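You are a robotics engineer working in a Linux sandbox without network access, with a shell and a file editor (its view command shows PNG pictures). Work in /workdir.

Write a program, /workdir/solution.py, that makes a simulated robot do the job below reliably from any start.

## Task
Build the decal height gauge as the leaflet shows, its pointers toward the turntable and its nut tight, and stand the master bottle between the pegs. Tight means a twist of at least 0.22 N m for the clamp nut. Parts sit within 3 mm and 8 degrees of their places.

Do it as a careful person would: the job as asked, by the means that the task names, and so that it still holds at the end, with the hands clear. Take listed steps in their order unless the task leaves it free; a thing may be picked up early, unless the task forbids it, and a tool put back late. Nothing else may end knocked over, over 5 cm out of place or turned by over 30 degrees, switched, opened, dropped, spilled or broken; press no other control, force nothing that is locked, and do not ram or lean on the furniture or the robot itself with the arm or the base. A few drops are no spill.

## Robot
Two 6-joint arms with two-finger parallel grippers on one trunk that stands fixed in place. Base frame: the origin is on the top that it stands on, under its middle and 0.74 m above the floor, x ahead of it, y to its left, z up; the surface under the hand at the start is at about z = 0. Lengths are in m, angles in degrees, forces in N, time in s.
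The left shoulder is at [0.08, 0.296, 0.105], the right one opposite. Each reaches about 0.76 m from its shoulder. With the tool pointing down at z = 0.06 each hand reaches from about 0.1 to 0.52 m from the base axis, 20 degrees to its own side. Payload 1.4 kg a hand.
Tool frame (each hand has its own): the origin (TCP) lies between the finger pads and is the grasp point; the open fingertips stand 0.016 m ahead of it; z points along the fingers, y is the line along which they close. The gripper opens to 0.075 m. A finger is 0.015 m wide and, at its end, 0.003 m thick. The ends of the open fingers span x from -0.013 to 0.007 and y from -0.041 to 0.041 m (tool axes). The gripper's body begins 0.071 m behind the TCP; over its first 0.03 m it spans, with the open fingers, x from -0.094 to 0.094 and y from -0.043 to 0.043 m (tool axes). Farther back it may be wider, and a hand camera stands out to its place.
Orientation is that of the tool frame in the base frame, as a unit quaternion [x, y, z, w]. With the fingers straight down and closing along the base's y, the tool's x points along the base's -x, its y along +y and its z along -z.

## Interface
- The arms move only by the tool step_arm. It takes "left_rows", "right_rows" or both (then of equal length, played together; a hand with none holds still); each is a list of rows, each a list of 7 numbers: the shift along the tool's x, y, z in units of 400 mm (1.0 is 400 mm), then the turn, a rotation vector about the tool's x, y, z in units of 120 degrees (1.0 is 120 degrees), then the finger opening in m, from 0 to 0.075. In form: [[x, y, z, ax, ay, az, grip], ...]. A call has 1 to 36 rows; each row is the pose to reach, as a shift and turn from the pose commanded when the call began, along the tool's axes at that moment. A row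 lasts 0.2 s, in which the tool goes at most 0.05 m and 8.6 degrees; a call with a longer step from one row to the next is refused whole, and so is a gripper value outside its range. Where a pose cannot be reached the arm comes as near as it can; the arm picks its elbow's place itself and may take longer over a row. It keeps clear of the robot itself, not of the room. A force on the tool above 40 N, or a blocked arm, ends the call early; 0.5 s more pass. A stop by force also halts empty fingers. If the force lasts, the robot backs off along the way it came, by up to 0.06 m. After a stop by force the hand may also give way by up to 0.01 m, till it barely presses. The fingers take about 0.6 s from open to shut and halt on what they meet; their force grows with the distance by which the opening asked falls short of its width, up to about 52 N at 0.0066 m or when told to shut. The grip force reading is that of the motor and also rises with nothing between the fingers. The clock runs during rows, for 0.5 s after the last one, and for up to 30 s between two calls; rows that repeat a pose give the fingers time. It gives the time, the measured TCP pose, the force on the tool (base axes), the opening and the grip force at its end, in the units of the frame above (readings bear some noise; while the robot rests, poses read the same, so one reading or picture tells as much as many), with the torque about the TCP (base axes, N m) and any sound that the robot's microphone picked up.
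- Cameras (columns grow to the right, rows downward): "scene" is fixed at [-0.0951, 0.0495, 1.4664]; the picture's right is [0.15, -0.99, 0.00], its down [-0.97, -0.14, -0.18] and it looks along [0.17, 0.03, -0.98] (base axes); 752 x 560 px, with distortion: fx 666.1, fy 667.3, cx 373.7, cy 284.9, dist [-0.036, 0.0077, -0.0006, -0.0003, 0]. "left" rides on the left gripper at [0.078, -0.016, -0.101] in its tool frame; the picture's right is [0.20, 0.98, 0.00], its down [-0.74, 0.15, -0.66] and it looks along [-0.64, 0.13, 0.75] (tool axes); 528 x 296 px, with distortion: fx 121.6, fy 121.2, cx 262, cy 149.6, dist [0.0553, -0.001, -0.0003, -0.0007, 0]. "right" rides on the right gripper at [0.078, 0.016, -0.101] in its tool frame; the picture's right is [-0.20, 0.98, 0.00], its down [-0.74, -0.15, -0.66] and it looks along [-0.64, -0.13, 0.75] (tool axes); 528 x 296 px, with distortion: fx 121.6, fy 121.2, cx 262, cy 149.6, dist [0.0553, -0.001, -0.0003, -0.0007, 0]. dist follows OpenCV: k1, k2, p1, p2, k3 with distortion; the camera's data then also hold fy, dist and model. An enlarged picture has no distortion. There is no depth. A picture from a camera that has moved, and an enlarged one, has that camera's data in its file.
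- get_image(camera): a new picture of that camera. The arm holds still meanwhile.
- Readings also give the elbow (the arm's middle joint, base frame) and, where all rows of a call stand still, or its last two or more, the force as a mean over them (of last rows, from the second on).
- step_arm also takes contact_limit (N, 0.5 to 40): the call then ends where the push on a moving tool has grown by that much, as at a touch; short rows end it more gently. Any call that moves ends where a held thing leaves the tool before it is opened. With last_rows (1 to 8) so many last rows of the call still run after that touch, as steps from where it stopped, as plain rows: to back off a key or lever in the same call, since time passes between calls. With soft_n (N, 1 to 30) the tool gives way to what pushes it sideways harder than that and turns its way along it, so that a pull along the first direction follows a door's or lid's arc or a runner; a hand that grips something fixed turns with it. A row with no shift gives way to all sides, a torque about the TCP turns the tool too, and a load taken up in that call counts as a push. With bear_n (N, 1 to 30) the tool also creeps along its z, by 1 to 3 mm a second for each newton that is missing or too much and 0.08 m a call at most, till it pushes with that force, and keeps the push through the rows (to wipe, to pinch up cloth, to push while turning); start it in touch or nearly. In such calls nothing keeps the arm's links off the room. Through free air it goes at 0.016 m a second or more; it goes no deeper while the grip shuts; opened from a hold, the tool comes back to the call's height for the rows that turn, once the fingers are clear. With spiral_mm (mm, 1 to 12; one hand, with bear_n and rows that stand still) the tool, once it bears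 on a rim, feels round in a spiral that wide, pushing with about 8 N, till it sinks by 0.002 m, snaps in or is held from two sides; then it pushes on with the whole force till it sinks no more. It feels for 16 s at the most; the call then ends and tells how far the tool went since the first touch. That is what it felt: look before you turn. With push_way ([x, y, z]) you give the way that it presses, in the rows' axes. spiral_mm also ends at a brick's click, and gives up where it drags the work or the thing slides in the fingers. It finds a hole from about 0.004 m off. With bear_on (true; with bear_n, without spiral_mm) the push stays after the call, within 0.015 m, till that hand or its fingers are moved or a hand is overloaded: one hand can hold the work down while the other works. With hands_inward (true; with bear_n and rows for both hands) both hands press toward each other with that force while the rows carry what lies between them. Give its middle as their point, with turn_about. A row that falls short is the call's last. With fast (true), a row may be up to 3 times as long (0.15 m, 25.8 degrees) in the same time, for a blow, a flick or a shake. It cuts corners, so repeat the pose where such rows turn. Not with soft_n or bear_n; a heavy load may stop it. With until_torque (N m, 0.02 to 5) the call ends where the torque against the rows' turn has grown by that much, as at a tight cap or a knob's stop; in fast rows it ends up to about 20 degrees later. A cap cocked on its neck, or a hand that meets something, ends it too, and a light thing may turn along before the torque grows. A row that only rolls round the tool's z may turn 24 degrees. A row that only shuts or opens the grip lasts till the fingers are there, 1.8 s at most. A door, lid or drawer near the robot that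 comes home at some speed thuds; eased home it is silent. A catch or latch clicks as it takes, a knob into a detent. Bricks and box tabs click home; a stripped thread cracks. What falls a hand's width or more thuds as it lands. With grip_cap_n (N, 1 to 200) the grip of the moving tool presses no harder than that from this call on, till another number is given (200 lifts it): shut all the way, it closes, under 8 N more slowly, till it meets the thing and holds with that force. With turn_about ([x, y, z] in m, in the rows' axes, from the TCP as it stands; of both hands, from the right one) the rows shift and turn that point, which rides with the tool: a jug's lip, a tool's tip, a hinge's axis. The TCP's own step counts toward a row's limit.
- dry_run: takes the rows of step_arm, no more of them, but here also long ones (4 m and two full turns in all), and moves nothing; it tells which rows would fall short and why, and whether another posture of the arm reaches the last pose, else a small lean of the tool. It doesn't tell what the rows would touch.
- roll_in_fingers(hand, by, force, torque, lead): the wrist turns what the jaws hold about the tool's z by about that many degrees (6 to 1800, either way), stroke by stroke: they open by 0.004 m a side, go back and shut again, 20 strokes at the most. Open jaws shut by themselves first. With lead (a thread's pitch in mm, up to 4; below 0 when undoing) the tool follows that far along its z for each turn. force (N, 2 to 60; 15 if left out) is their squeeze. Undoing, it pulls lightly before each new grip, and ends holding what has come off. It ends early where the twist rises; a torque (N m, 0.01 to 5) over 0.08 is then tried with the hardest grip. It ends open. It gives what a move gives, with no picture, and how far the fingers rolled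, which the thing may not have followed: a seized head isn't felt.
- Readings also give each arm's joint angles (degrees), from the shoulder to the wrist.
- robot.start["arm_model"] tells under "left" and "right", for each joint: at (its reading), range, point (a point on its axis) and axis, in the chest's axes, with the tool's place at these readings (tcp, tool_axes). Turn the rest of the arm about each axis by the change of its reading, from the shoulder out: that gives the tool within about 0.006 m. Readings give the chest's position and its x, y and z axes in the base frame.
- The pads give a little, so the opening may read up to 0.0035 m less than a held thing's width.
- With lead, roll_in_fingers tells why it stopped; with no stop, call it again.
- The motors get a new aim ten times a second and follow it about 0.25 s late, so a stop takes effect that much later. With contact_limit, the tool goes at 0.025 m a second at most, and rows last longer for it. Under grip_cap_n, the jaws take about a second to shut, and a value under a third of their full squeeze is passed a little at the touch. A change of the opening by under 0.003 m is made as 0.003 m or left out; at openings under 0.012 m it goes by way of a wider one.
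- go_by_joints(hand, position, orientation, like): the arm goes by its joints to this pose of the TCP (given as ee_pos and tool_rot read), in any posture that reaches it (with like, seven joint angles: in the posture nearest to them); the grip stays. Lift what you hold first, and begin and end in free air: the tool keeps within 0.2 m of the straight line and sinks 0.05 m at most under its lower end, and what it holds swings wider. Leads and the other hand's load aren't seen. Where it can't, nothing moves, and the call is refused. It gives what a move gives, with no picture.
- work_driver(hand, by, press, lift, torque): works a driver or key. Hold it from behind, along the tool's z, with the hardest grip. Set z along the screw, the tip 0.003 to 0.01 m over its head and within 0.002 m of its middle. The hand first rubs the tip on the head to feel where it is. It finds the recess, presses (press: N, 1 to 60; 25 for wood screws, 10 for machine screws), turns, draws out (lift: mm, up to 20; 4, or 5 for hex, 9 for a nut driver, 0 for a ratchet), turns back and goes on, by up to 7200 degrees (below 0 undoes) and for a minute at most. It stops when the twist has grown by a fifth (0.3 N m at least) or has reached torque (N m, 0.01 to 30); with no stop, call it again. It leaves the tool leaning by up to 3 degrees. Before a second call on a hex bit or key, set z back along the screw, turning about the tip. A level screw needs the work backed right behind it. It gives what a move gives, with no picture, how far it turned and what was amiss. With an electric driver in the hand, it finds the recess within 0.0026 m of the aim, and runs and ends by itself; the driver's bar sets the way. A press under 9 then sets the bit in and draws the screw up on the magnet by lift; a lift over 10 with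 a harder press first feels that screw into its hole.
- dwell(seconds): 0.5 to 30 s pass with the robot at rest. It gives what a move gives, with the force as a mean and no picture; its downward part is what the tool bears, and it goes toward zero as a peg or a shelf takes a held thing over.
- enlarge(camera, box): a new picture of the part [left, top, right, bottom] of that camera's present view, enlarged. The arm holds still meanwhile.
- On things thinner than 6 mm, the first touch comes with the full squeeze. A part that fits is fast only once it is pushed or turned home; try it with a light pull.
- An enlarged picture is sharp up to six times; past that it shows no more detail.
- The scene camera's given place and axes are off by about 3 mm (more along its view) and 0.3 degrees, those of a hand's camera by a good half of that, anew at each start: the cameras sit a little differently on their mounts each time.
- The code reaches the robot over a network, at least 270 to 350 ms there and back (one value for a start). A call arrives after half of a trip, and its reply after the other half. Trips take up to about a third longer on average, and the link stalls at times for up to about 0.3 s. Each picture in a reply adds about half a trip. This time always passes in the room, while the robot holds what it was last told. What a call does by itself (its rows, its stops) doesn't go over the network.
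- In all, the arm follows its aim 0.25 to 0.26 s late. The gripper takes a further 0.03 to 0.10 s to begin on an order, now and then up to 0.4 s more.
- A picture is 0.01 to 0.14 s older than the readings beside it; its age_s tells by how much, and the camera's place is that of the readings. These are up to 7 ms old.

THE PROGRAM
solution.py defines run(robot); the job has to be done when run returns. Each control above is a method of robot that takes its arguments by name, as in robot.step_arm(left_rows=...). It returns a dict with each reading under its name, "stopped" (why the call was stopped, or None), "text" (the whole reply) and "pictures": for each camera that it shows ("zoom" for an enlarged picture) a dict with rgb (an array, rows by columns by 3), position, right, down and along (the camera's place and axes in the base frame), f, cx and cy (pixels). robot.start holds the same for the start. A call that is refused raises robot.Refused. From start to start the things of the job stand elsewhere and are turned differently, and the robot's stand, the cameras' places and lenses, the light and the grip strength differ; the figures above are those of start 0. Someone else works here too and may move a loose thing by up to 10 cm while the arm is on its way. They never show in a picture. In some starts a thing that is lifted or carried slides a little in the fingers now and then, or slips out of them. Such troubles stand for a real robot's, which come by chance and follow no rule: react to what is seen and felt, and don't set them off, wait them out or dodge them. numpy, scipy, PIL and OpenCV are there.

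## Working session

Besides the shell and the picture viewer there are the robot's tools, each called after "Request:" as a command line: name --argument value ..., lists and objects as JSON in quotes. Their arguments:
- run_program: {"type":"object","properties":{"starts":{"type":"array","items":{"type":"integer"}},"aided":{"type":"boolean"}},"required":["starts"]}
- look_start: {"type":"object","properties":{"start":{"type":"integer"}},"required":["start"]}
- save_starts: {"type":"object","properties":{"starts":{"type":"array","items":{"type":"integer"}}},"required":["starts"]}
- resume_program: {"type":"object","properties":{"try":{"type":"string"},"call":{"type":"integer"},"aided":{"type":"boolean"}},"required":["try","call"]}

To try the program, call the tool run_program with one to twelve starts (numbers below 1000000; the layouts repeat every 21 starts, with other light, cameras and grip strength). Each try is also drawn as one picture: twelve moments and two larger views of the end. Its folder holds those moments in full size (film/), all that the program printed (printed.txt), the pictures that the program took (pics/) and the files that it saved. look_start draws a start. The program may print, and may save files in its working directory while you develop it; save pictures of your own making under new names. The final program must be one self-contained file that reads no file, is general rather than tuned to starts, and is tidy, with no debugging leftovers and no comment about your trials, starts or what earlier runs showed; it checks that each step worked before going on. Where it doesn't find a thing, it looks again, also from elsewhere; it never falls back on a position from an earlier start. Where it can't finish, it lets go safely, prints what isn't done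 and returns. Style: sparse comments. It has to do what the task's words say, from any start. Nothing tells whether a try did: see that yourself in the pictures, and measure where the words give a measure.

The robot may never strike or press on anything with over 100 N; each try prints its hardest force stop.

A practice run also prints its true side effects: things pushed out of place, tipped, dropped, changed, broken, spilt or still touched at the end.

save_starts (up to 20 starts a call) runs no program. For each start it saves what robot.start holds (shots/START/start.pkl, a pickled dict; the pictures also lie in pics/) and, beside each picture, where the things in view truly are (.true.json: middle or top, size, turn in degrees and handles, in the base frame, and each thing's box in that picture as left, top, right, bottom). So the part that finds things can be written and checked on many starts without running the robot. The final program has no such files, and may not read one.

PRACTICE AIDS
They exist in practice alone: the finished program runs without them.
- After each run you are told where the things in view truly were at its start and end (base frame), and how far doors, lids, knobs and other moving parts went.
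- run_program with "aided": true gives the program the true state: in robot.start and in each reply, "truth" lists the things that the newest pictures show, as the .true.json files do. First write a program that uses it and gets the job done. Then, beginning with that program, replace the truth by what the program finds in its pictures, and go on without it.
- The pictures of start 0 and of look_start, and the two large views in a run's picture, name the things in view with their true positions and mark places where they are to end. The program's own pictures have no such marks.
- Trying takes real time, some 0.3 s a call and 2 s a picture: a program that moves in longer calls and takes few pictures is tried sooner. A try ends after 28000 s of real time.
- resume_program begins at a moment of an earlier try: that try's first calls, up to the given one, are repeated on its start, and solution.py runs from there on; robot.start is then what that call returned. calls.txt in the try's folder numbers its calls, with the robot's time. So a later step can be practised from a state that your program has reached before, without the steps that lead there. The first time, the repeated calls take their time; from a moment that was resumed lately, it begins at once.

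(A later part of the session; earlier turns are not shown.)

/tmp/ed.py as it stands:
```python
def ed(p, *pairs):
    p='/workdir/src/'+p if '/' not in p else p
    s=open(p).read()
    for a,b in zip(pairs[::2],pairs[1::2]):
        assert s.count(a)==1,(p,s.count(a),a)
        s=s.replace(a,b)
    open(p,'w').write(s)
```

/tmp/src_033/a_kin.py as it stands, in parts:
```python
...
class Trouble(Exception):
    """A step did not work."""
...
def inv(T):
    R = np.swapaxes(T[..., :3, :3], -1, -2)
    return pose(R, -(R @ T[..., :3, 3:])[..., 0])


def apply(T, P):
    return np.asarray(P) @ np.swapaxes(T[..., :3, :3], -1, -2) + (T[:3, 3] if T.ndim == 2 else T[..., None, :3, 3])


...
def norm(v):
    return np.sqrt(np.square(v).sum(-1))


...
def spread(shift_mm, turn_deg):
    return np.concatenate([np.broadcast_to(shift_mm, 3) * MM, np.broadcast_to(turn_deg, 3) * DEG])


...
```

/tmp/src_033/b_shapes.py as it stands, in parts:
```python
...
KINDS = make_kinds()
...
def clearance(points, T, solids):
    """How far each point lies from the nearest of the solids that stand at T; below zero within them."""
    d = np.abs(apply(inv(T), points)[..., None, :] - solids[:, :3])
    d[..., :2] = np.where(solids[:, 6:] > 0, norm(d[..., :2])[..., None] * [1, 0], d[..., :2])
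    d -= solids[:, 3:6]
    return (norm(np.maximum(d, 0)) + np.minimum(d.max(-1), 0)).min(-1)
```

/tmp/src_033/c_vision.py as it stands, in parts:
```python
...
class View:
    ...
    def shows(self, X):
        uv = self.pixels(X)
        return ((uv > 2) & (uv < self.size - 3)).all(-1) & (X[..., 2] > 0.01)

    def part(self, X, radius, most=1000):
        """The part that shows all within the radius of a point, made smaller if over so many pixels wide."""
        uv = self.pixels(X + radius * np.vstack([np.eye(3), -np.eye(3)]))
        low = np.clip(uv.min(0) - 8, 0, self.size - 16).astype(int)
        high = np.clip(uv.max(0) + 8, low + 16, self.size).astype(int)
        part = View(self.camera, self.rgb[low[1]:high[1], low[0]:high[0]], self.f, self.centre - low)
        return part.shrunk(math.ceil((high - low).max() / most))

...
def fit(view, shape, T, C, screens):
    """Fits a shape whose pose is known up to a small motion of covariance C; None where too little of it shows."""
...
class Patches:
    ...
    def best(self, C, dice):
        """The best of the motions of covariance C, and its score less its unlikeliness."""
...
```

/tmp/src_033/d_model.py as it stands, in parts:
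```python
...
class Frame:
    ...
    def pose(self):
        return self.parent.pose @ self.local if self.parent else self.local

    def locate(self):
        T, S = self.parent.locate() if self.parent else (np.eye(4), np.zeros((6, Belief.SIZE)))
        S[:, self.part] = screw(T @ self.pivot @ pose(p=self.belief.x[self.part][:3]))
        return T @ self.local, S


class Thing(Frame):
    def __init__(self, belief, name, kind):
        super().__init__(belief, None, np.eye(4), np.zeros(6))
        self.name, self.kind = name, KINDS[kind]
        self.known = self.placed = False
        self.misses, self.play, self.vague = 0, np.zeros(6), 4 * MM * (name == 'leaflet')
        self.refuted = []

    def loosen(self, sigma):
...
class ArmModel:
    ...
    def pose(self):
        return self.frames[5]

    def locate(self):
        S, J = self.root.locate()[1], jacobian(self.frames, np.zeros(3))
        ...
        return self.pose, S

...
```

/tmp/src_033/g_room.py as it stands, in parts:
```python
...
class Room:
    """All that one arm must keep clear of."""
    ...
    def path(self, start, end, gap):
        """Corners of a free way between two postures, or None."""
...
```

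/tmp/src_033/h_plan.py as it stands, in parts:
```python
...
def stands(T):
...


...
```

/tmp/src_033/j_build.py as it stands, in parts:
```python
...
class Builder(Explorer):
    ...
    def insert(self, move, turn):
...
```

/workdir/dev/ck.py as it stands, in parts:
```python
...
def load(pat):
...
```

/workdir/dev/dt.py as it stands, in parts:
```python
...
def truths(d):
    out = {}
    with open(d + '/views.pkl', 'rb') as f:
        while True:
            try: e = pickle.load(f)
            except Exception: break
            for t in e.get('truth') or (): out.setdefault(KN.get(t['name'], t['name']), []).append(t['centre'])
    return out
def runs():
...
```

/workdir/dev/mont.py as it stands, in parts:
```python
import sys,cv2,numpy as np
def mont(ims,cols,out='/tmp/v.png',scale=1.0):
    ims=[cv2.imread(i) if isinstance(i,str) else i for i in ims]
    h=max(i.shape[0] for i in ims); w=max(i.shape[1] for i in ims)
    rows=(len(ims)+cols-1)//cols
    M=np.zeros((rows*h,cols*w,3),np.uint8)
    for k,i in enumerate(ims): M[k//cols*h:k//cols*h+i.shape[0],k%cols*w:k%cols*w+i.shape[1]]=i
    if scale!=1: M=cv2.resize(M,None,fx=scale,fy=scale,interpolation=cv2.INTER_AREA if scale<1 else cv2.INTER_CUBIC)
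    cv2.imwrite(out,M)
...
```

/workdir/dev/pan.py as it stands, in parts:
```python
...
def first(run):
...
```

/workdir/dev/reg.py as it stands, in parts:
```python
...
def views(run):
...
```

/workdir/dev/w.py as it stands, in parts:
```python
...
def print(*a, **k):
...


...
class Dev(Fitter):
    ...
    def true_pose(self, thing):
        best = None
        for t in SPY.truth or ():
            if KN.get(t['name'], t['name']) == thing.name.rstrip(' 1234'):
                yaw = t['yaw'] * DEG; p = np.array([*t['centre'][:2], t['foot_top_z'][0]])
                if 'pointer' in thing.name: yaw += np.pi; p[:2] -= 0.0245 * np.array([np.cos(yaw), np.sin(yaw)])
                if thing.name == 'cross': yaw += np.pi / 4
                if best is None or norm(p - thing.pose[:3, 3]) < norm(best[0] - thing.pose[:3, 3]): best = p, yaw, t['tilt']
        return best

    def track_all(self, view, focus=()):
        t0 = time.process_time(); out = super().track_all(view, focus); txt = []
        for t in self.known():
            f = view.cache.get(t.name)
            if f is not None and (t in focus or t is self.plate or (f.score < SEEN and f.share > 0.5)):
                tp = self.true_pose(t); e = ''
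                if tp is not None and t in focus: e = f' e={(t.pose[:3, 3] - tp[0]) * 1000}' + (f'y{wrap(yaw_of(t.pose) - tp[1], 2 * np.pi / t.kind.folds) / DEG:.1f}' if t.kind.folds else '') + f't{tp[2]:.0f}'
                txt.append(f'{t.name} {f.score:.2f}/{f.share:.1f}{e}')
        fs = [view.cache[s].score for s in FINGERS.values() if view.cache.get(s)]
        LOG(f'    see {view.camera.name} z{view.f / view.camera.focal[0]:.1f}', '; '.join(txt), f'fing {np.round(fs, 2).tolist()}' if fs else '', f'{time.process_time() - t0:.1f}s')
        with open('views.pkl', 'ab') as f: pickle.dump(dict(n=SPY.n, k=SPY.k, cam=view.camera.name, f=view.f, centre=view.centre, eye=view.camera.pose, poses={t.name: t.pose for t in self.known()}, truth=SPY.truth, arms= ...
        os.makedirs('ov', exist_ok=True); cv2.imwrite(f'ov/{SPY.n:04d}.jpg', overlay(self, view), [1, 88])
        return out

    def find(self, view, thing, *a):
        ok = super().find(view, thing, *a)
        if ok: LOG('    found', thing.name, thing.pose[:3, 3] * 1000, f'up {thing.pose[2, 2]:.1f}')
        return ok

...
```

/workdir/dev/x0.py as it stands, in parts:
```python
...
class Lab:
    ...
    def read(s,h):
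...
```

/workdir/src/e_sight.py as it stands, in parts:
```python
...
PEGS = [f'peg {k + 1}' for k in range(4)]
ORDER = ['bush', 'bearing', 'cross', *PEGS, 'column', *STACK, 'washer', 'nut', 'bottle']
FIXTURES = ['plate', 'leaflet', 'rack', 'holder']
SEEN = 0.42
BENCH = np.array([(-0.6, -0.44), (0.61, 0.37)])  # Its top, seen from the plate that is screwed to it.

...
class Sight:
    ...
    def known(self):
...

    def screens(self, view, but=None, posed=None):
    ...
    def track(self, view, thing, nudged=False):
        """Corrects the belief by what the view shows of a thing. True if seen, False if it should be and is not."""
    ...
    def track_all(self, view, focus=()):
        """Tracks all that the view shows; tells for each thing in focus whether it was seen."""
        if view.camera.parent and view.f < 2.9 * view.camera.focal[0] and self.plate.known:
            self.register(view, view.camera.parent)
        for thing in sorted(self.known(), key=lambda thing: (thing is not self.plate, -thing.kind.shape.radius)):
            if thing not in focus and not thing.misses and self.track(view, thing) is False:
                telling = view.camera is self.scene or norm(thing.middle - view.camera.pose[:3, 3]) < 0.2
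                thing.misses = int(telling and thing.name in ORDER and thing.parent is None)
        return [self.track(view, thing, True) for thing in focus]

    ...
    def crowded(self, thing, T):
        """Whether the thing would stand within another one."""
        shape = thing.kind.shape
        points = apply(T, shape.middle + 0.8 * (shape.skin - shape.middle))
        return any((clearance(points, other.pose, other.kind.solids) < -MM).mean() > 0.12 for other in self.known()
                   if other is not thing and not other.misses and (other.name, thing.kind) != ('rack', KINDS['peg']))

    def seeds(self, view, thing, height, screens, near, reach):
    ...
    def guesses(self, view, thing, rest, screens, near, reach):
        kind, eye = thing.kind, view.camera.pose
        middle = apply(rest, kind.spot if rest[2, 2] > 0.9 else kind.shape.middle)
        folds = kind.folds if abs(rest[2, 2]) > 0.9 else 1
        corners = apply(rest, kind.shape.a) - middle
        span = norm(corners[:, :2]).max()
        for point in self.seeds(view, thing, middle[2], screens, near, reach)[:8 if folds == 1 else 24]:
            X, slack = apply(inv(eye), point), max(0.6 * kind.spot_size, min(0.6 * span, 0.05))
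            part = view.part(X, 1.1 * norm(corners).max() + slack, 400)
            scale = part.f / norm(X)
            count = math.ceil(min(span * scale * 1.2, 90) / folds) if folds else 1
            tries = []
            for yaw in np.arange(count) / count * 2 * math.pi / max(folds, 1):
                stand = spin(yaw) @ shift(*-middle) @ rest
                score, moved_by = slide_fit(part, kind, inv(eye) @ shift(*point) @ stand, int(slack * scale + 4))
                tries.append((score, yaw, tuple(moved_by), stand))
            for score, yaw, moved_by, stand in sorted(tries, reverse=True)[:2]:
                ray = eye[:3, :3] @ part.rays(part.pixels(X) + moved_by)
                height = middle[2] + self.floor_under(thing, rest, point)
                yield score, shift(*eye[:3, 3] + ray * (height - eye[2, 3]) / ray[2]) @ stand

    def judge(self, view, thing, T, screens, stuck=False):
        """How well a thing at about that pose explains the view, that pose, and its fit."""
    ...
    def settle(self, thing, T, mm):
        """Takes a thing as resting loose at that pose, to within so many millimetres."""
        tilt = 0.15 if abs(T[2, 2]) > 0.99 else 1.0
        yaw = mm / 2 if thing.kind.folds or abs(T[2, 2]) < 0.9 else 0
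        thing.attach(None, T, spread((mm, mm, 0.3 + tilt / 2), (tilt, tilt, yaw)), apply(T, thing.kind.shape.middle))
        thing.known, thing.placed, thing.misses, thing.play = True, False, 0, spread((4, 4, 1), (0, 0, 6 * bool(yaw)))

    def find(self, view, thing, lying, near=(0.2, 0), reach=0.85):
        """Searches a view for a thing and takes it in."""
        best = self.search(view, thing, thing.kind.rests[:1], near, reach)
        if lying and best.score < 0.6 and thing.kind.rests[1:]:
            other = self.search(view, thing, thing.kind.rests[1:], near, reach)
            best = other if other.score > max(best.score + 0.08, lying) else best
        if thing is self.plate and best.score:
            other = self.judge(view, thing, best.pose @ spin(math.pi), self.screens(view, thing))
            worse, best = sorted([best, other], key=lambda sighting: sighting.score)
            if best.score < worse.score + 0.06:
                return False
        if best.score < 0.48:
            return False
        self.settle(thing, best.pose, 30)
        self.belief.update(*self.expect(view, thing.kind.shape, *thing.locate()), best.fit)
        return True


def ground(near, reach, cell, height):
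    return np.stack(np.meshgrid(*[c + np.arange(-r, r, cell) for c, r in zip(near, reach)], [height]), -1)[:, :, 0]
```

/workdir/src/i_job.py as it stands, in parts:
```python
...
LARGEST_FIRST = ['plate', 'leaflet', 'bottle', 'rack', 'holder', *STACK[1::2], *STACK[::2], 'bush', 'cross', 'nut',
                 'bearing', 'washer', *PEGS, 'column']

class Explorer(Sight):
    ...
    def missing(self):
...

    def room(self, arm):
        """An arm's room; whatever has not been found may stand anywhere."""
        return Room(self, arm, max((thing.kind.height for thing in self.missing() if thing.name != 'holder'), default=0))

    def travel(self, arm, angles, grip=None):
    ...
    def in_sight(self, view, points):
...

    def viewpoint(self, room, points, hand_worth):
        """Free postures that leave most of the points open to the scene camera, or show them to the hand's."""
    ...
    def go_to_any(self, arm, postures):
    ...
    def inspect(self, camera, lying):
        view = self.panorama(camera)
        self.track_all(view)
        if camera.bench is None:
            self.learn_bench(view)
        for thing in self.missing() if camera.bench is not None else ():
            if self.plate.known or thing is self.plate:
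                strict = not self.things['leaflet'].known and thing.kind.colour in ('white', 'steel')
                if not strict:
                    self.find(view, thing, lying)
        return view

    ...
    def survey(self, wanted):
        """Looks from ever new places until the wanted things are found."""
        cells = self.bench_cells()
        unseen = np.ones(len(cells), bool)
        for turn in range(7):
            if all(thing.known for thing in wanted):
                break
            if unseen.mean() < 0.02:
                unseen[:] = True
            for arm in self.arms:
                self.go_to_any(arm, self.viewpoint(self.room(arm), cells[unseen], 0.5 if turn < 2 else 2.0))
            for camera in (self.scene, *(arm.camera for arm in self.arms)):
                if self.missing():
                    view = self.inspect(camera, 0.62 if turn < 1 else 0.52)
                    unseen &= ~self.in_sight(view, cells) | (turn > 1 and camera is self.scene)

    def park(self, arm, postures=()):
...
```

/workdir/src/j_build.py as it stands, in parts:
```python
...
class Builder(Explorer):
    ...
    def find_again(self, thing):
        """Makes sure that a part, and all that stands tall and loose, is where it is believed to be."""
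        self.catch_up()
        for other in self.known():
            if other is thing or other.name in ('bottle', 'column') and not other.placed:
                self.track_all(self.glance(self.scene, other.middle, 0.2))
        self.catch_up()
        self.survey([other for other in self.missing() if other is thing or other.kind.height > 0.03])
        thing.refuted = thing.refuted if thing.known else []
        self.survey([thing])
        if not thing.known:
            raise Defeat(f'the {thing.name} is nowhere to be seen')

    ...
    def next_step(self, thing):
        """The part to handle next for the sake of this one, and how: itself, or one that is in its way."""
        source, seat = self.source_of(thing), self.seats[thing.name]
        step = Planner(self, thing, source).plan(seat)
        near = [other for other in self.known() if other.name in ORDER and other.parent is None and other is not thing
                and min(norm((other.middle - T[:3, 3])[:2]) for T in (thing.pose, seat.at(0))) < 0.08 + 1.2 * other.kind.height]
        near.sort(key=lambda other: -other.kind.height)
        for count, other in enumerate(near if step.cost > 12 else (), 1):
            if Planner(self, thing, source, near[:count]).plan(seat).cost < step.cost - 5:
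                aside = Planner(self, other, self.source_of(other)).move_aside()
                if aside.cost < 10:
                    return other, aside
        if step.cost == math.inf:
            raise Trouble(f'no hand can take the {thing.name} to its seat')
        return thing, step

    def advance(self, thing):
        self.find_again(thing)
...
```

```bash
cd /workdir; python - <<'E'
import sys; sys.path.insert(0,'/tmp')
from ed import ed
ed('d_model.py', """        self.refuted = []
""", """        self.refuted, self.witness = [], None  # Where it proved an illusion; the one place from which it was dimly seen.
""")
ed('e_sight.py',
"""                   if other is not thing and not other.misses and (other.name, thing.kind) != ('rack', KINDS['peg']))
""", """                   if other is not thing and not other.misses and STORES.get(other.name) is not thing.kind)
""",
"""SEEN = 0.42
""", """STORES = {'rack': KINDS['peg'], 'holder': KINDS['column']}
SEEN = 0.42
""",
"""            if thing not in focus and not thing.misses and self.track(view, thing) is False:
                telling = view.camera is self.scene or norm(thing.middle - view.camera.pose[:3, 3]) < 0.2
                thing.misses = int(telling and thing.name in ORDER and thing.parent is None)
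""", """            seen = None if thing in focus or thing.misses else self.track(view, thing)
            ray = thing.middle - view.camera.pose[:3, 3]
            if seen is False and thing.witness is not None:
                thing.refuted.append(thing.middle)
                thing.known = False
            elif seen is False and thing.name in ORDER and thing.parent is None:
                thing.misses = int(view.camera is self.scene or norm(ray) < 0.2)
            elif seen and thing.witness is not None and norm(np.cross(thing.middle - thing.witness, ray)) > 0.1 * norm(ray):
                thing.witness = None
""",
"""        thing.known, thing.placed, thing.misses, thing.play = True, False, 0, spread((4, 4, 1), (0, 0, 6 * bool(yaw)))
""", """        thing.known, thing.placed, thing.misses, thing.witness = True, False, 0, None
        thing.play = spread((4, 4, 1), (0, 0, 6 * bool(yaw)))
""",
"""        \"\"\"Searches a view for a thing and takes it in.\"\"\"
""", """        \"\"\"Searches a view for a thing and takes it in; tells how clearly it shows.\"\"\"
""",
"""            if best.score < worse.score + 0.06:
                return False
        if best.score < 0.48:
            return False
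""", """            if best.score < worse.score + 0.06:
                return 0.0
        if best.score < 0.48:
            return 0.0
""",
"""thing.locate()), best.fit)
        return True
""", """thing.locate()), best.fit)
        for other in self.known() if thing.name in FIXTURES else ():
            if other.name in ORDER and other.parent is None and clearance(other.middle, thing.pose, thing.kind.solids) < 0.01:
                other.known = False
        return best.score
""",
"[:8 if folds == 1 else 24]", "[:12 if folds == 1 else 32]")
ed('i_job.py',
"""                 'bearing', 'washer', *PEGS, 'column']""", """                 'bearing', 'washer', 'column', *PEGS]""",
"""    def room(self, arm):
        \"\"\"An arm's room; whatever has not been found may stand anywhere.\"\"\"
        return Room(self, arm, max((thing.kind.height for thing in self.missing() if thing.name != 'holder'), default=0))
""", """    def doubtful(self):
        return [thing for thing in self.known() if thing.witness is not None]

    def room(self, arm):
        \"\"\"An arm's room; whatever has not been found for sure may stand anywhere.\"\"\"
        unsure = self.missing() + self.doubtful()
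        return Room(self, arm, max((thing.kind.height for thing in unsure if thing.name != 'holder'), default=0))
""",
"""        for thing in self.missing() if camera.bench is not None else ():
            if self.plate.known or thing is self.plate:
                strict = not self.things['leaflet'].known and thing.kind.colour in ('white', 'steel')
                if not strict:
                    self.find(view, thing, lying)
""", """        for thing in map(self.things.get, LARGEST_FIRST if camera.bench is not None else ()):
            like_paper = thing.kind.colour in ('white', 'steel') and not self.things['leaflet'].known
            if not thing.known and not like_paper and (self.plate.known or thing is self.plate):
                if 0 < self.find(view, thing, lying) < (0.65 if stands(thing.pose) else 0.75) and thing.name in ORDER:
                    thing.witness = camera.pose[:3, 3]
""",
"""        \"\"\"Looks from ever new places until the wanted things are found.\"\"\"
""", """        \"\"\"Looks from ever new places until the wanted things are found and all doubtful ones were seen from two.\"\"\"
""",
"""            if all(thing.known for thing in wanted):
                break
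            if unseen.mean() < 0.02:
                unseen[:] = True
            for arm in self.arms:
                self.go_to_any(arm, self.viewpoint(self.room(arm), cells[unseen], 0.5 if turn < 2 else 2.0))
            for camera in (self.scene, *(arm.camera for arm in self.arms)):
                if self.missing():
                    view = self.inspect(camera, 0.62 if turn < 1 else 0.52)
                    unseen &= ~self.in_sight(view, cells) | (turn > 1 and camera is self.scene)
""", """            found = all(thing.known for thing in wanted)
            if found and (turn > 3 or not self.doubtful()):
                break
            if unseen.mean() < 0.02:
                unseen[:] = True
            for thing in self.missing() if turn == 4 else ():
                thing.refuted = []
            points = np.array([thing.middle for thing in self.doubtful()]) if found else cells[unseen]
            for arm in self.arms:
                self.go_to_any(arm, self.viewpoint(self.room(arm), points, 2.0 if found or turn > 1 else 0.5))
            for camera in (self.scene, *(arm.camera for arm in self.arms)):
                if self.missing() or self.doubtful():
                    view = self.inspect(camera, 0.62 if turn < 1 else 0.52)
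                    unseen &= ~self.in_sight(view, cells) | (turn > 1 and camera is self.scene)
        for thing in self.doubtful():
            thing.witness = None
""")
ed('j_build.py',
"""        thing.refuted = thing.refuted if thing.known else []
""", "",
"""        if step.cost == math.inf:
            raise Trouble(f'no hand can take the {thing.name} to its seat')
""", """        if step.cost == math.inf:
            for other in (thing, *near):
                other.witness = self.scene.pose[:3, 3] if other.parent is None else None
            raise Trouble(f'no hand can take the {thing.name} to its seat')
""")
E
python - <<'E'
s=open('/workdir/dev/w.py').read()
s=s.replace("""f'up {thing.pose[2, 2]:.1f}')""","""f'up {thing.pose[2, 2]:.1f} score {ok:.2f}')""")
s=s.replace("""        t0 = time.process_time(); out = super().track_all(view, focus); txt = []
""","""        t0 = time.process_time(); dbt = self.doubtful(); out = super().track_all(view, focus); txt = []
        txt += [f'{t.name} DROPPED' for t in dbt if not t.known] + [f'{t.name} sure' for t in dbt if t.known and t.witness is None]
""")
open('/workdir/dev/w.py','w').write(s)
E
cd dev; export PYTHONPATH=.:$PYTHONPATH; time OMP_NUM_THREADS=1 python dt.py > /tmp/dt2.txt 2>&1; diff <(sed 's/ *[0-9]*s$//' /tmp/dt1.txt) <(sed 's/ *[0-9]*s$//' /tmp/dt2.txt)
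```

```text
3c3
< start2 miss: peg 4 column
---
> start2 miss: column peg 4
6,8c6,8
< start6 miss: bush peg 4 column
< start7 miss: holder yp op washer low ['column 0.52']
< start8 miss: rack cross peg 1 peg 2 peg 3 peg 4 column
---
> start6 miss: bush column peg 4
> start7 miss: holder yp op washer column
> start8 miss: rack cross column peg 1 peg 2 peg 3 peg 4
14c14
< start106 miss: bearing washer column
---
> start106 miss: bearing washer low ['column 0.48']
19c19
< start114 miss: bottle bearing low ['column 0.58']
---
> start114 miss: bottle bearing low ['column 0.60']
21c21
< start117 miss: leaflet yp gp pp os nut bearing washer peg 1 peg 2 peg 3 peg 4 column
---
> start117 miss: leaflet yp gp pp os nut bearing washer column peg 1 peg 2 peg 3 peg 4
26,28c26,28
< start1010 miss: bottle yp op ys bush cross peg 3 peg 4 column
< start1039 miss: bottle yp op pp bearing peg 3 peg 4 column
< start1040 miss: bottle rack cross bearing washer peg 4  FALSE ['peg 1@[412.0, 138.0, 7.0] 0.67 up-0', 'peg 2@[390.0, 136.0, 13.0] 0.50 up1', 'peg 3@[390.0, 90.0, 13.0] 0.48 up1']
---
> start1010 miss: bottle yp op ys bush cross column peg 3 peg 4
> start1039 miss: bottle yp op pp bearing column peg 3 peg 4
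> start1040 miss: bottle rack cross bearing washer low ['column 0.55'] FALSE ['peg 1@[413.0, 138.0, 7.0] 0.69 up0', 'peg 2@[412.0, 232.0, 7.0] 0.66 up0', 'peg 3@[413.0, 184.0, 7.0] 0.64 up-0', 'peg 4@[390.0, 136.0, 13.0] 0.51 up1']
30c30
< start1044 miss: bush cross peg 4 column
---
> start1044 miss: bush cross peg 4 low ['column 0.48']
32c32
< start1047 miss: bottle cross bearing peg 4 low ['peg 3 0.56', 'column 0.53']
---
> start1047 miss: bottle cross bearing column peg 4 low ['peg 3 0.56']
real	2m6.479s
user	4m1.909s
sys	0m3.500s
```

```bash
cd /workdir; cat src/f_arm.py; sed -n 120,207p src/d_model.py; cat dev/plan.py
```

```text
from e_sight import *
# ---
OPEN = 0.075
PAD = np.array([-0.002, 0, 0.008])  # Where the pads hold a part, in the tool's frame.
FIST = np.array([(-40, 0, -60, 75), (0, 0, -20, 55), (87, 0, -112, 38)]) * MM  # Loose balls about a hand.
MOUNTS = np.array([(77, side * 300 + y, 44, 31) for side in (1, -1) for y in range(-87, 88, 29)]) * MM
FEET = np.array([box(-10, 95, y - 88, y + 88, 0, 57) for y in (300, -300)]) * ([MM] * 6 + [1])


def between(A, B, shares):
    turn = rotvec(B[:3, :3] @ A[:3, :3].T)
    return np.array([pose(rot(turn * s) @ A[:3, :3], A[:3, 3] + (B[:3, 3] - A[:3, 3]) * s) for s in shares])


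def effort(path):
    """For each step of a joint path, the share of a row that it takes."""
    T = links(path)[:, 5]
    turn = np.arccos(np.clip(((T[1:, :3, :3] * T[:-1, :3, :3]).sum((1, 2)) - 1) / 2, -1, 1))
    return np.max([norm(np.diff(T[:, :3, 3], axis=0)) / 0.04, turn / (7 * DEG),
                   np.abs(np.diff(path, axis=0)).max(1) / (8 * DEG)], 0)


def paced(path, pace=1.0):
    """Rows along a joint path that start and stop gently."""
    done = np.concatenate([[0], np.cumsum(effort(path) + 1e-9)]) / pace
    count = math.ceil(done[-1] + 1.8)
    speed = np.minimum(np.minimum(np.arange(1, count + 1), np.arange(count, 0, -1)) / 2.8, 1)
    return np.stack([np.interp(np.cumsum(speed) / speed.sum() * done[-1], done, joint) for joint in path.T], 1)


class Arm(ArmModel):
    """Moves an arm. Its joints stick, so fine moves shake their aims by about as much as they lag."""
    SHAKE = np.array([1, 1, -1, 1, -1, 1])
    STIFFNESS = np.array([80, 80, 65, 10, 10, 10])

    def __init__(self, belief, hand, robot):
        super().__init__(belief, hand, robot.start)
        self.robot, self.other, self.reply = robot, None, robot.start
        self.aim, self.droop, self.sure = self.q.copy(), np.array([0, 0.2, 0.2, 0, 0, 0]) * DEG, False
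        self.grip, self.load, self.span = OPEN, None, 0.0
        self.parked, self.exit, self.shunned = False, None, []

    @property
    def angles(self):
        return self.q + self.offsets(self.q, self.lean)

    def slack(self, q):
        """How far the joints lag behind their aims; they stick the harder the more they carry."""
        return ([0.3, 0.35, 0.3, 0.7, 0.7, 0.75] + np.abs(self.loads(q)) * [0, 0.12, 0.13, 0.15, 0.15, 0]) * DEG

    def give(self, q):
        """How far the joints yield to each newton that the fingers carry."""
        frames = links(q)
        return -jacobian(frames, apply(frames[5], PAD))[2] / self.STIFFNESS

    @property
    def resting(self):
        """The readings at which the present aim would leave the arm if nothing held it back."""
        return self.aim + self.droop + self.payload * self.give(self.q)

    @property
    def goal(self):
        return self.resting + self.offsets(self.resting, 0)

    @property
    def aimed_pose(self):
        return self.root.pose @ links(self.goal)[5]

    @property
    def holds(self):
        """Whether the jaws stand at the width that they should have met."""
        leeway = max(2.5 * MM, self.span / 8)
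        return -min(leeway + 2 * MM, self.span / 2) < self.gap - self.span < leeway

    def hull(self, frames):
        """Balls that the other arm keeps clear of: centres and radii."""
        return np.vstack([np.c_[self.balls(frames), self.radii][self.radii > 0.015],
                          np.c_[apply(frames[5], FIST[:2, :3]), FIST[:2, 3]]])

    def solve(self, T):
        return solve_joints(inv(self.root.pose) @ T)

    def leeway(self, angles):
        """How far the nearest joint is from its end; below zero where out of reach."""
        q = angles - self.belief.x[self.zeros]
        return np.nan_to_num(np.minimum(q - self.low, self.high - q).min(-1), nan=-1)

    def aims_for(self, path):
        return path - self.droop - [self.offsets(q, 0) + self.payload * self.give(q) for q in path - self.belief.x[self.zeros]]

    def hear(self, reply):
        for arm in self, self.other:
            arm.take_reading(reply)
            arm.reply, arm.lean = reply, np.clip((arm.resting - arm.q) / arm.slack(arm.q), -1, 1)

    def play(self, aims, grip=None, **options):
        """Runs through joint aims, a row each; False if the robot cut that short."""
        if norm(np.clip(self.aim, self.low, self.high) - self.aim) > DEG:
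            self.take_aim()
        aims, self.parked = np.clip(aims, self.low, self.high), False
        self.grip = self.grip if grip is None else float(np.clip(grip, 0, OPEN))
        steps = np.ceil(effort(np.vstack([self.aim, aims])) / 1.2 + 1e-6).astype(int)
        aims = np.vstack([np.linspace(b, a, n, endpoint=False)[::-1] for a, b, n in zip([self.aim, *aims], aims, steps)])
        for part in np.array_split(aims, math.ceil(len(aims) / 36)):
            rows = [[*(T[:3, 3] / 0.4).tolist(), *(rotvec(T[:3, :3]) / (120 * DEG)).tolist(), self.grip]
                    for T in inv(links(self.aim)[5]) @ links(part)[:, 5]]
            self.aim = part[-1]
            self.hear(self.robot.step_arm(**{self.hand + '_rows': rows}, **options))
            if self.reply['stopped'] or 'out of reach' in self.reply['text']:
                for arm in self, self.other:
                    arm.aim, arm.sure = arm.q.copy(), False
                return False
        return True

    def take_aim(self):
        """In free air: tells the robot the aim outright, as rows only add to the aim that it has."""
        q, s = np.clip(self.aim, self.low + DEG, self.high - DEG), self.side
        T = self.origin @ links(q)[5]
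        like = np.array([-s * q[0], q[1], 0, q[2] + 90 * DEG, q[3], s * q[4] + 90 * DEG, -s * q[5]]) / DEG
        try:
            reply = self.robot.go_by_joints(hand=self.hand, position=T[:3, 3].tolist(), like=like.tolist(),
                                            orientation=Rotation.from_matrix(T[:3, :3]).as_quat().tolist())
        except self.robot.Refused:
            return
        self.aim, self.sure = q, True
        self.hear(reply)

    def leading(self, path):
        """Aims for the steps of a path, each joint's as far ahead as that joint lags."""
        steps = np.diff(path, axis=0)
        ways = np.clip(steps / (norm(steps)[:, None] + 1e-9) / 0.06, -1, 1)
        return self.aims_for(path[1:]) + 0.8 * ways * [self.slack(q) for q in path[1:]]

    def follow(self, legs, grip=None, pace=1.0, **options):
        path = np.vstack([legs[0][0], *(paced(leg, pace) for leg in legs)])
        aims = self.leading(path)
        return self.play(np.vstack([aims, aims[-1], self.aims_for(path[-1:])]), grip, **options)

    def line(self, T, count):
        """Joint angles along the straight way of the tool from its aim to a pose."""
        path = self.solve(between(self.aimed_pose, T, np.arange(count + 1) / count))
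        if self.leeway(path[1:]).min() < -1.5 * DEG:
            raise Trouble(f'the {self.hand} hand cannot reach that far')
        return path

    def slide(self, path, start=1.2, calm=8):
        """Follows a path a row a step with shaking aims, then lets the shaking die away."""
        aims = self.aims_for(path)
        size = np.concatenate([np.full(len(aims), start), np.linspace(1.5, 0.55, calm)])
        signs = np.where(np.arange(len(size))[::-1] // 2 % 2, -1, 1)
        aims = np.vstack([aims, np.repeat(aims[-1:], calm + 1, 0)])
        return self.play(aims + np.append(size * signs, 0)[:, None] * self.slack(self.q) * self.SHAKE)

    def glide(self, T, speed=0.035, free=True):
        """Takes the tool straight to a pose; in free air it learns how far the joints rest off their aims."""
        here = self.aimed_pose
        rows = max(norm(T[:3, 3] - here[:3, 3]) / (0.2 * speed), norm(rotvec(T[:3, :3] @ here[:3, :3].T)) / (4 * DEG))
        done = self.slide(self.line(T, math.ceil(rows + 0.01))[1:], calm=14 if free else 10)
        if done and free:
            if self.load:
                give, doubt = self.give(self.q), 0.05 + 0.3 * self.load.kind.weight
                self.payload += give @ (self.q - self.resting) / (give @ give + (0.2 * DEG / doubt) ** 2)
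            if (np.abs(self.q - self.resting) < 1.3 * self.slack(self.q)).all():
                self.droop += 0.3 * (self.q - self.resting)
        return done

    def sweep(self, path, grip=None, **options):
        """Sets the grip, then follows a path a row a step."""
        return self.play(np.vstack([self.aim, self.leading(path)]), grip, **options)

    def set_grip(self, width, **options):
        return self.play([self.aim] * 2, width, **options)
    return (np.array(points) + [0.6, 0, 1]) * MM


FINGER_POINTS = finger_points()
POST = np.array(row_of_balls(0, (0, 0, 110), (-157, 0, 547), 27, 16) + [(0, -150, 0, 610, 45), (0, -120, 0, 680, 85),
                                                                        (0, 0, 0, 70, 50), (0, 0, 0, 20, 58)])[:, 1:] * MM


class ArmModel:
    """An arm as it truly stands: its readings, corrected for its mounting, joint offsets, play and sag."""
    ZEROS = np.array([0.6, 1.1, 1.1, 2.3, 1.7, 2.5]) * DEG
    DRIFT = np.array([0.1, 0.1, 0.12, 0.15, 0.15, 0.2]) * DEG

    def __init__(self, belief, hand, start):
        self.belief, self.hand, self.side = belief, hand, SIDE[hand]
        self.low = np.array([-159 - 12.5 * self.side, -86, -86, -86, -80, -116]) * DEG
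        self.high = np.array([159 - 12.5 * self.side, 116, 83, 86.3, 80, 116]) * DEG
        self.origin = shift(0.06, 0.3 * self.side, 0.105)
        self.root = Frame(belief, None, self.origin, spread((8, 6, 4), (0.6, 1.0, 0.6)))
        self.zeros = belief.add(self.ZEROS)
        self.backlash = belief.add(np.array([0.15, 0.1, 0.1, 0.15, 0.2, 0.3]) * DEG)
        self.sag = belief.add(np.array([0, 0.1, 0.15, 0.4, 0.5, 0]) * DEG)
        self.drift = belief.add(self.DRIFT)
        self.q, self.lean, self.payload, self.cached = self.joints_of(start), np.zeros(6), 0.0, None
        self.gap = start[hand + '_finger_gap']
        self.camera = Camera(belief, hand, self, start['pictures'][hand], self.read_pose(start),
                             spread((1.7, 1.7, 3), 0.17))
        self.fingers = Frame(belief, self, np.eye(4), spread((0.4, 0.15, 0.4), 0.2))
        balls = arm_balls(self.side)
        self.ball_links, self.ball_places, self.radii = balls[:, 0].astype(int), balls[:, 1:4] * MM, balls[:, 4] * MM

    def read_pose(self, reply):
        return pose(from_quaternion(reply[self.hand + '_tool_rot']), reply[self.hand + '_ee_pos'])

    def joints_of(self, reply):
        """The joint angles that best agree with all that a reply tells of the arm."""
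        r, s = reply[self.hand + '_joint angles'], self.side
        q = np.array([-s * r[0], r[1], r[3] - 90, r[4], s * (r[5] - 90), -s * r[6]]) * DEG
        frames, T = self.origin @ links(q), self.read_pose(reply)
        J, elbow = jacobian(frames, frames[5, :3, 3]), jacobian(frames, frames[2, :3, 3])[:3] * [1, 1, 0, 0, 0, 0]
        miss = np.concatenate([T[:3, 3] - frames[5, :3, 3], rotvec(T[:3, :3] @ frames[5, :3, :3].T),
                               reply[self.hand + '_elbow'] - frames[2, :3, 3], np.zeros(6)])
        weight = 1 / np.repeat([1e-4, 1e-3, 1.5e-4, 8e-4], [3, 3, 3, 6])
        return q + np.linalg.lstsq(np.vstack([J, elbow, np.eye(6)]) * weight[:, None], miss * weight, rcond=None)[0]

    def kept(self, q):
        return 0.97 * math.exp(-norm(q - self.q) / (25 * DEG))

    def take_reading(self, reply):
        q = self.joints_of(reply)
        if norm(q - self.q) > 0.1 * DEG:
            self.belief.fade(self.drift, self.DRIFT, self.kept(q))
        self.q, self.gap = q, reply[self.hand + '_finger_gap']

    def loads(self, q):
        """The moments of the arm's weight about its joints."""
        frames = links(q)
        centres = frames[2, :3, 3], frames[3, :3, 3], apply(frames[5], (-0.04, 0, -0.11)), frames[5, :3, 3]
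        return sum(-weight * jacobian(frames, centre)[2] * (np.arange(6) <= last) for centre, weight, last
                   in zip(centres, (10, 7, 10, self.payload), (1, 2, 5, 5)))

    def offsets(self, q, lean, kept=1.0):
        x = self.belief.x
        return x[self.zeros] + x[self.backlash] * lean + x[self.sag] * self.loads(q) + x[self.drift] * kept

    @property
    def frames(self):
        key = self.q.tobytes(), self.lean.tobytes(), self.belief.x.tobytes()
        if self.cached is None or self.cached[0] != key:
            self.cached = key, self.root.pose @ links(self.q + self.offsets(self.q, self.lean)), self.loads(self.q)
        return self.cached[1]

    @property
    def pose(self):
        return self.frames[5]

    def locate(self):
        S, J = self.root.locate()[1], jacobian(self.frames, np.zeros(3))
        S[:, self.zeros] = S[:, self.drift] = J
        S[:, self.backlash], S[:, self.sag] = J * self.lean, J * self.cached[2]
        return self.pose, S

    def balls(self, frames):
        T = frames[..., self.ball_links, :3, :]
        return (T[..., :3] @ self.ball_places[..., None])[..., 0] + T[..., 3]

    def finger_poses(self):
        return [(FINGERS[side], self.fingers.pose @ shift(y=side * self.gap / 2)) for side in (1, -1)]
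from t import *

def world(s):
    W=Builder(types.SimpleNamespace(start=start(s))); l=load(s); V=views_of(W,l); w=stitch(V[:9]); W.learn_bench(w); P=plate_of(s)
    W.find(w,W.plate,0)
    if W.plate.known: P=W.plate.pose
    tr=truth(s); tr.update(plate=P,rack=P@shift(0.3055,-0.085),holder=P@shift(-0.15,-0.125))
    for n,T in tr.items(): W.settle(W.things[n],T,1)
    for t in W.missing(): W.find(w,t,0)
    if not W.things['leaflet'].known: W.settle(W.things['leaflet'],P@shift(-0.15,-0.235),1)
    for a in W.arms: a.aim=a.q.copy()
    return W
def put(a,q): a.q=q-a.offsets(q,0); a.aim=a.q.copy(); a.lean*=0
if __name__=='__main__':
  for s in [int(a) for a in sys.argv[1:]] or LAY:
    W=world(s); out=[]; t0=time.time(); absent=W.missing(); W.missing=lambda:[]
    W.travel=lambda a,q,grip=None: put(a,q)
    for a in W.arms: W.park(a)
    home=[a.angles for a in W.arms]
    for n in ORDER:
        t=W.things[n]; goal=W.seats[n]; txt=n[:3] if n not in STACK else n[0]+n.split()[1][0]
        for k in range(6 if t.known else 0):
            t1=time.time()
            try: p,m=W.next_step(t)
            except Trouble as e: txt+=f':FAIL({time.time()-t1:.0f}s)'; break
            a=m.arm; q0=a.angles; slow=f'({time.time()-t1:.0f}s)'*(time.time()-t1>5)
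            if isinstance(m,Pull):
                p1=Room(W,a).path(q0,a.solve(shift(*p.pose[:3,3]+0.025*EZ)@m.tool),0)
                txt+=f':PULL{a.hand[0]}{norm(m.way)*1000:.0f}c{m.cost:.0f}'+('' if p1 else 'P1')+slow; W.settle(p,shift(*m.way)@p.pose,1); continue
            q1=a.solve(shift(z=m.pick.rise)@p.pose@m.pick.tool@m.pick.slant); q2=a.solve(shift(z=m.place.rise)@m.station.at(0)@m.place.tool)
            tilt=math.acos(np.clip(-(p.pose@m.pick.tool)[2,2],-1,1))/DEG; sl=norm(rotvec(m.pick.slant[:3,:3]))/DEG
            p1=Room(W,a).path(q0,q1,m.pick.opening); put(a,q1); p.attach(a.fingers,inv(m.pick.tool),np.zeros(6)); a.load=p
            p2=Room(W,a).path(q1,q2,m.grip.width); a.load=None; W.settle(p,m.station.at(0),1); put(a,q0)
            txt+=':'+(f'[{p.name}]' if p is not t else '')+f'{a.hand[0]}{tilt:.0f}'+'A'*m.grip.awkward+(f'S{sl:.0f}' if sl else '')+(f'c{m.cost:.0f}' if m.cost>6 else '')+(f's{m.place.short*1000:.0f}' if m.place.short else '')+('' if p1 else 'P1')+('' if p2 else 'P2')+slow
            if m.station is goal: break
        W.put_on(t,goal,goal.local); t.placed=True; out.append(txt)
    print(s,' '.join(out),f'{time.time()-t0:.0f}s',flush=True)
```

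```bash
cd /workdir/dev; cat > /tmp/c.py <<'E'
from dt import *
R = runs(); ims = []
for s in sys.argv[1:]:
    d = R[int(s)]; W, v = first(os.path.basename(d)); W.panorama = lambda c: v
    tr = None
    with open(d + '/views.pkl', 'rb') as f:
        while tr is None:
            try: e = pickle.load(f)
            except Exception: break
            tr = next((t for t in e['truth'] or () if 'column' in t['name']), None)
    if tr is None: print(s, 'no truth'); continue
    for t in W.missing():
        if t.name == 'column': break
        W.find(v, t, 0)
    t = W.things['column']; sc = W.screens(v, t); rest = t.kind.rests[int(tr['tilt'] > 45)]
    sp = apply(rest, t.kind.spot if rest[2, 2] > 0.9 else t.kind.shape.middle)
    seeds = W.seeds(v, t, sp[2], sc, (0.2, 0), 0.85); dist = norm((seeds - tr['centre'])[:, :2])
    g = sorted(W.guesses(v, t, rest, sc, (0.2, 0), 0.85), key=lambda p: -p[0]); out = []
    for k, (s_, T) in enumerate(g):
        if norm((apply(T, t.kind.shape.middle) - tr['centre'])[:2]) < 0.025:
            j = W.judge(v, t, T, sc); out.append(f'#{k} {s_:.2f} j{j.score:.2f} ' + (f'f{j.fit.score:.2f} sh{j.fit.share:.2f}' if j.fit else ''))
    print(s, tr['centre'], tr['tilt'], tr['foot_top_z'], 'seed', dist.argmin(), f'{dist.min() * 1000:.0f}mm of', len(seeds), out)
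    p = v.part(apply(inv(W.scene.pose), np.array(tr['centre'])), 0.13); ims.append(cv2.resize(p.rgb[..., ::-1], (480, 480)))
    cv2.putText(ims[-1], s, (10, 30), 0, 1, (0, 255, 255), 2)
while len(ims) % 4: ims.append(0 * ims[0])
cv2.imwrite('/tmp/v.png', np.vstack([np.hstack(ims[k:k + 4]) for k in range(0, len(ims), 4)]))
E
export PYTHONPATH=.:$PYTHONPATH; OMP_NUM_THREADS=1 python /tmp/c.py 7 1047 112 106 1044 2 3 6 18 1045 1010 1039
```

```text
7 [0.435, -0.212, 0.103] 0 [0.0, 0.206] seed 0 1mm of 48 ['#3 0.62 j0.41 f0.41 sh1.00', '#4 0.59 j0.31 f0.35 sh1.00']
1047 [0.429, -0.116, 0.103] 0 [0.0, 0.206] seed 3 6mm of 25 ['#1 0.50 j0.38 f0.39 sh0.78', '#5 0.47 j0.44 f0.47 sh0.75', '#7 0.46 j0.59 f0.65 sh0.71']
112 [0.435, -0.212, 0.103] 0 [0.0, 0.206] seed 11 4mm of 34 ['#6 0.54 j0.51 f0.60 sh0.63', '#9 0.49 j0.29 f0.38 sh0.48']
106 [0.319, -0.187, 0.103] 0 [0.0, 0.206] seed 0 5mm of 23 ['#0 0.66 j0.48 f0.51 sh1.00', '#1 0.63 j0.38 f0.45 sh1.00']
1044 [0.25, 0.396, 0.103] 0 [0.0, 0.206] seed 2 4mm of 26 ['#0 0.66 j0.48 f0.69 sh1.00', '#2 0.62 j0.23 f0.28 sh1.00']
2 [0.28, -0.181, 0.103] 0 [0.0, 0.206] seed 0 8mm of 26 ['#1 0.59 j0.37 f0.42 sh1.00', '#3 0.58 j0.47 f0.56 sh1.00']
3 [0.467, 0.328, 0.103] 0 [0.0, 0.206] seed 18 145mm of 33 []
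6 [0.267, -0.161, 0.103] 0 [0.0, 0.206] seed 0 9mm of 20 ['#0 0.65 j0.47 f0.57 sh1.00', '#6 0.57 j0.55 f0.66 sh1.00']
18 [0.429, -0.116, 0.103] 0 [0.0, 0.206] seed 1 7mm of 29 ['#5 0.58 j0.33 f0.39 sh1.00', '#7 0.51 j0.53 f0.64 sh1.00']
1045 [0.231, -0.383, 0.103] 0 [0.0, 0.206] seed 21 121mm of 31 []
1010 [0.28, -0.181, 0.103] 0 [0.0, 0.206] seed 0 1mm of 29 ['#6 0.54 j0.56 f0.68 sh1.00', '#7 0.53 j0.55 f0.67 sh1.00']
1039 [0.48, 0.423, 0.01] 93 [-0.011, 0.031] seed 11 29mm of 17 []
```

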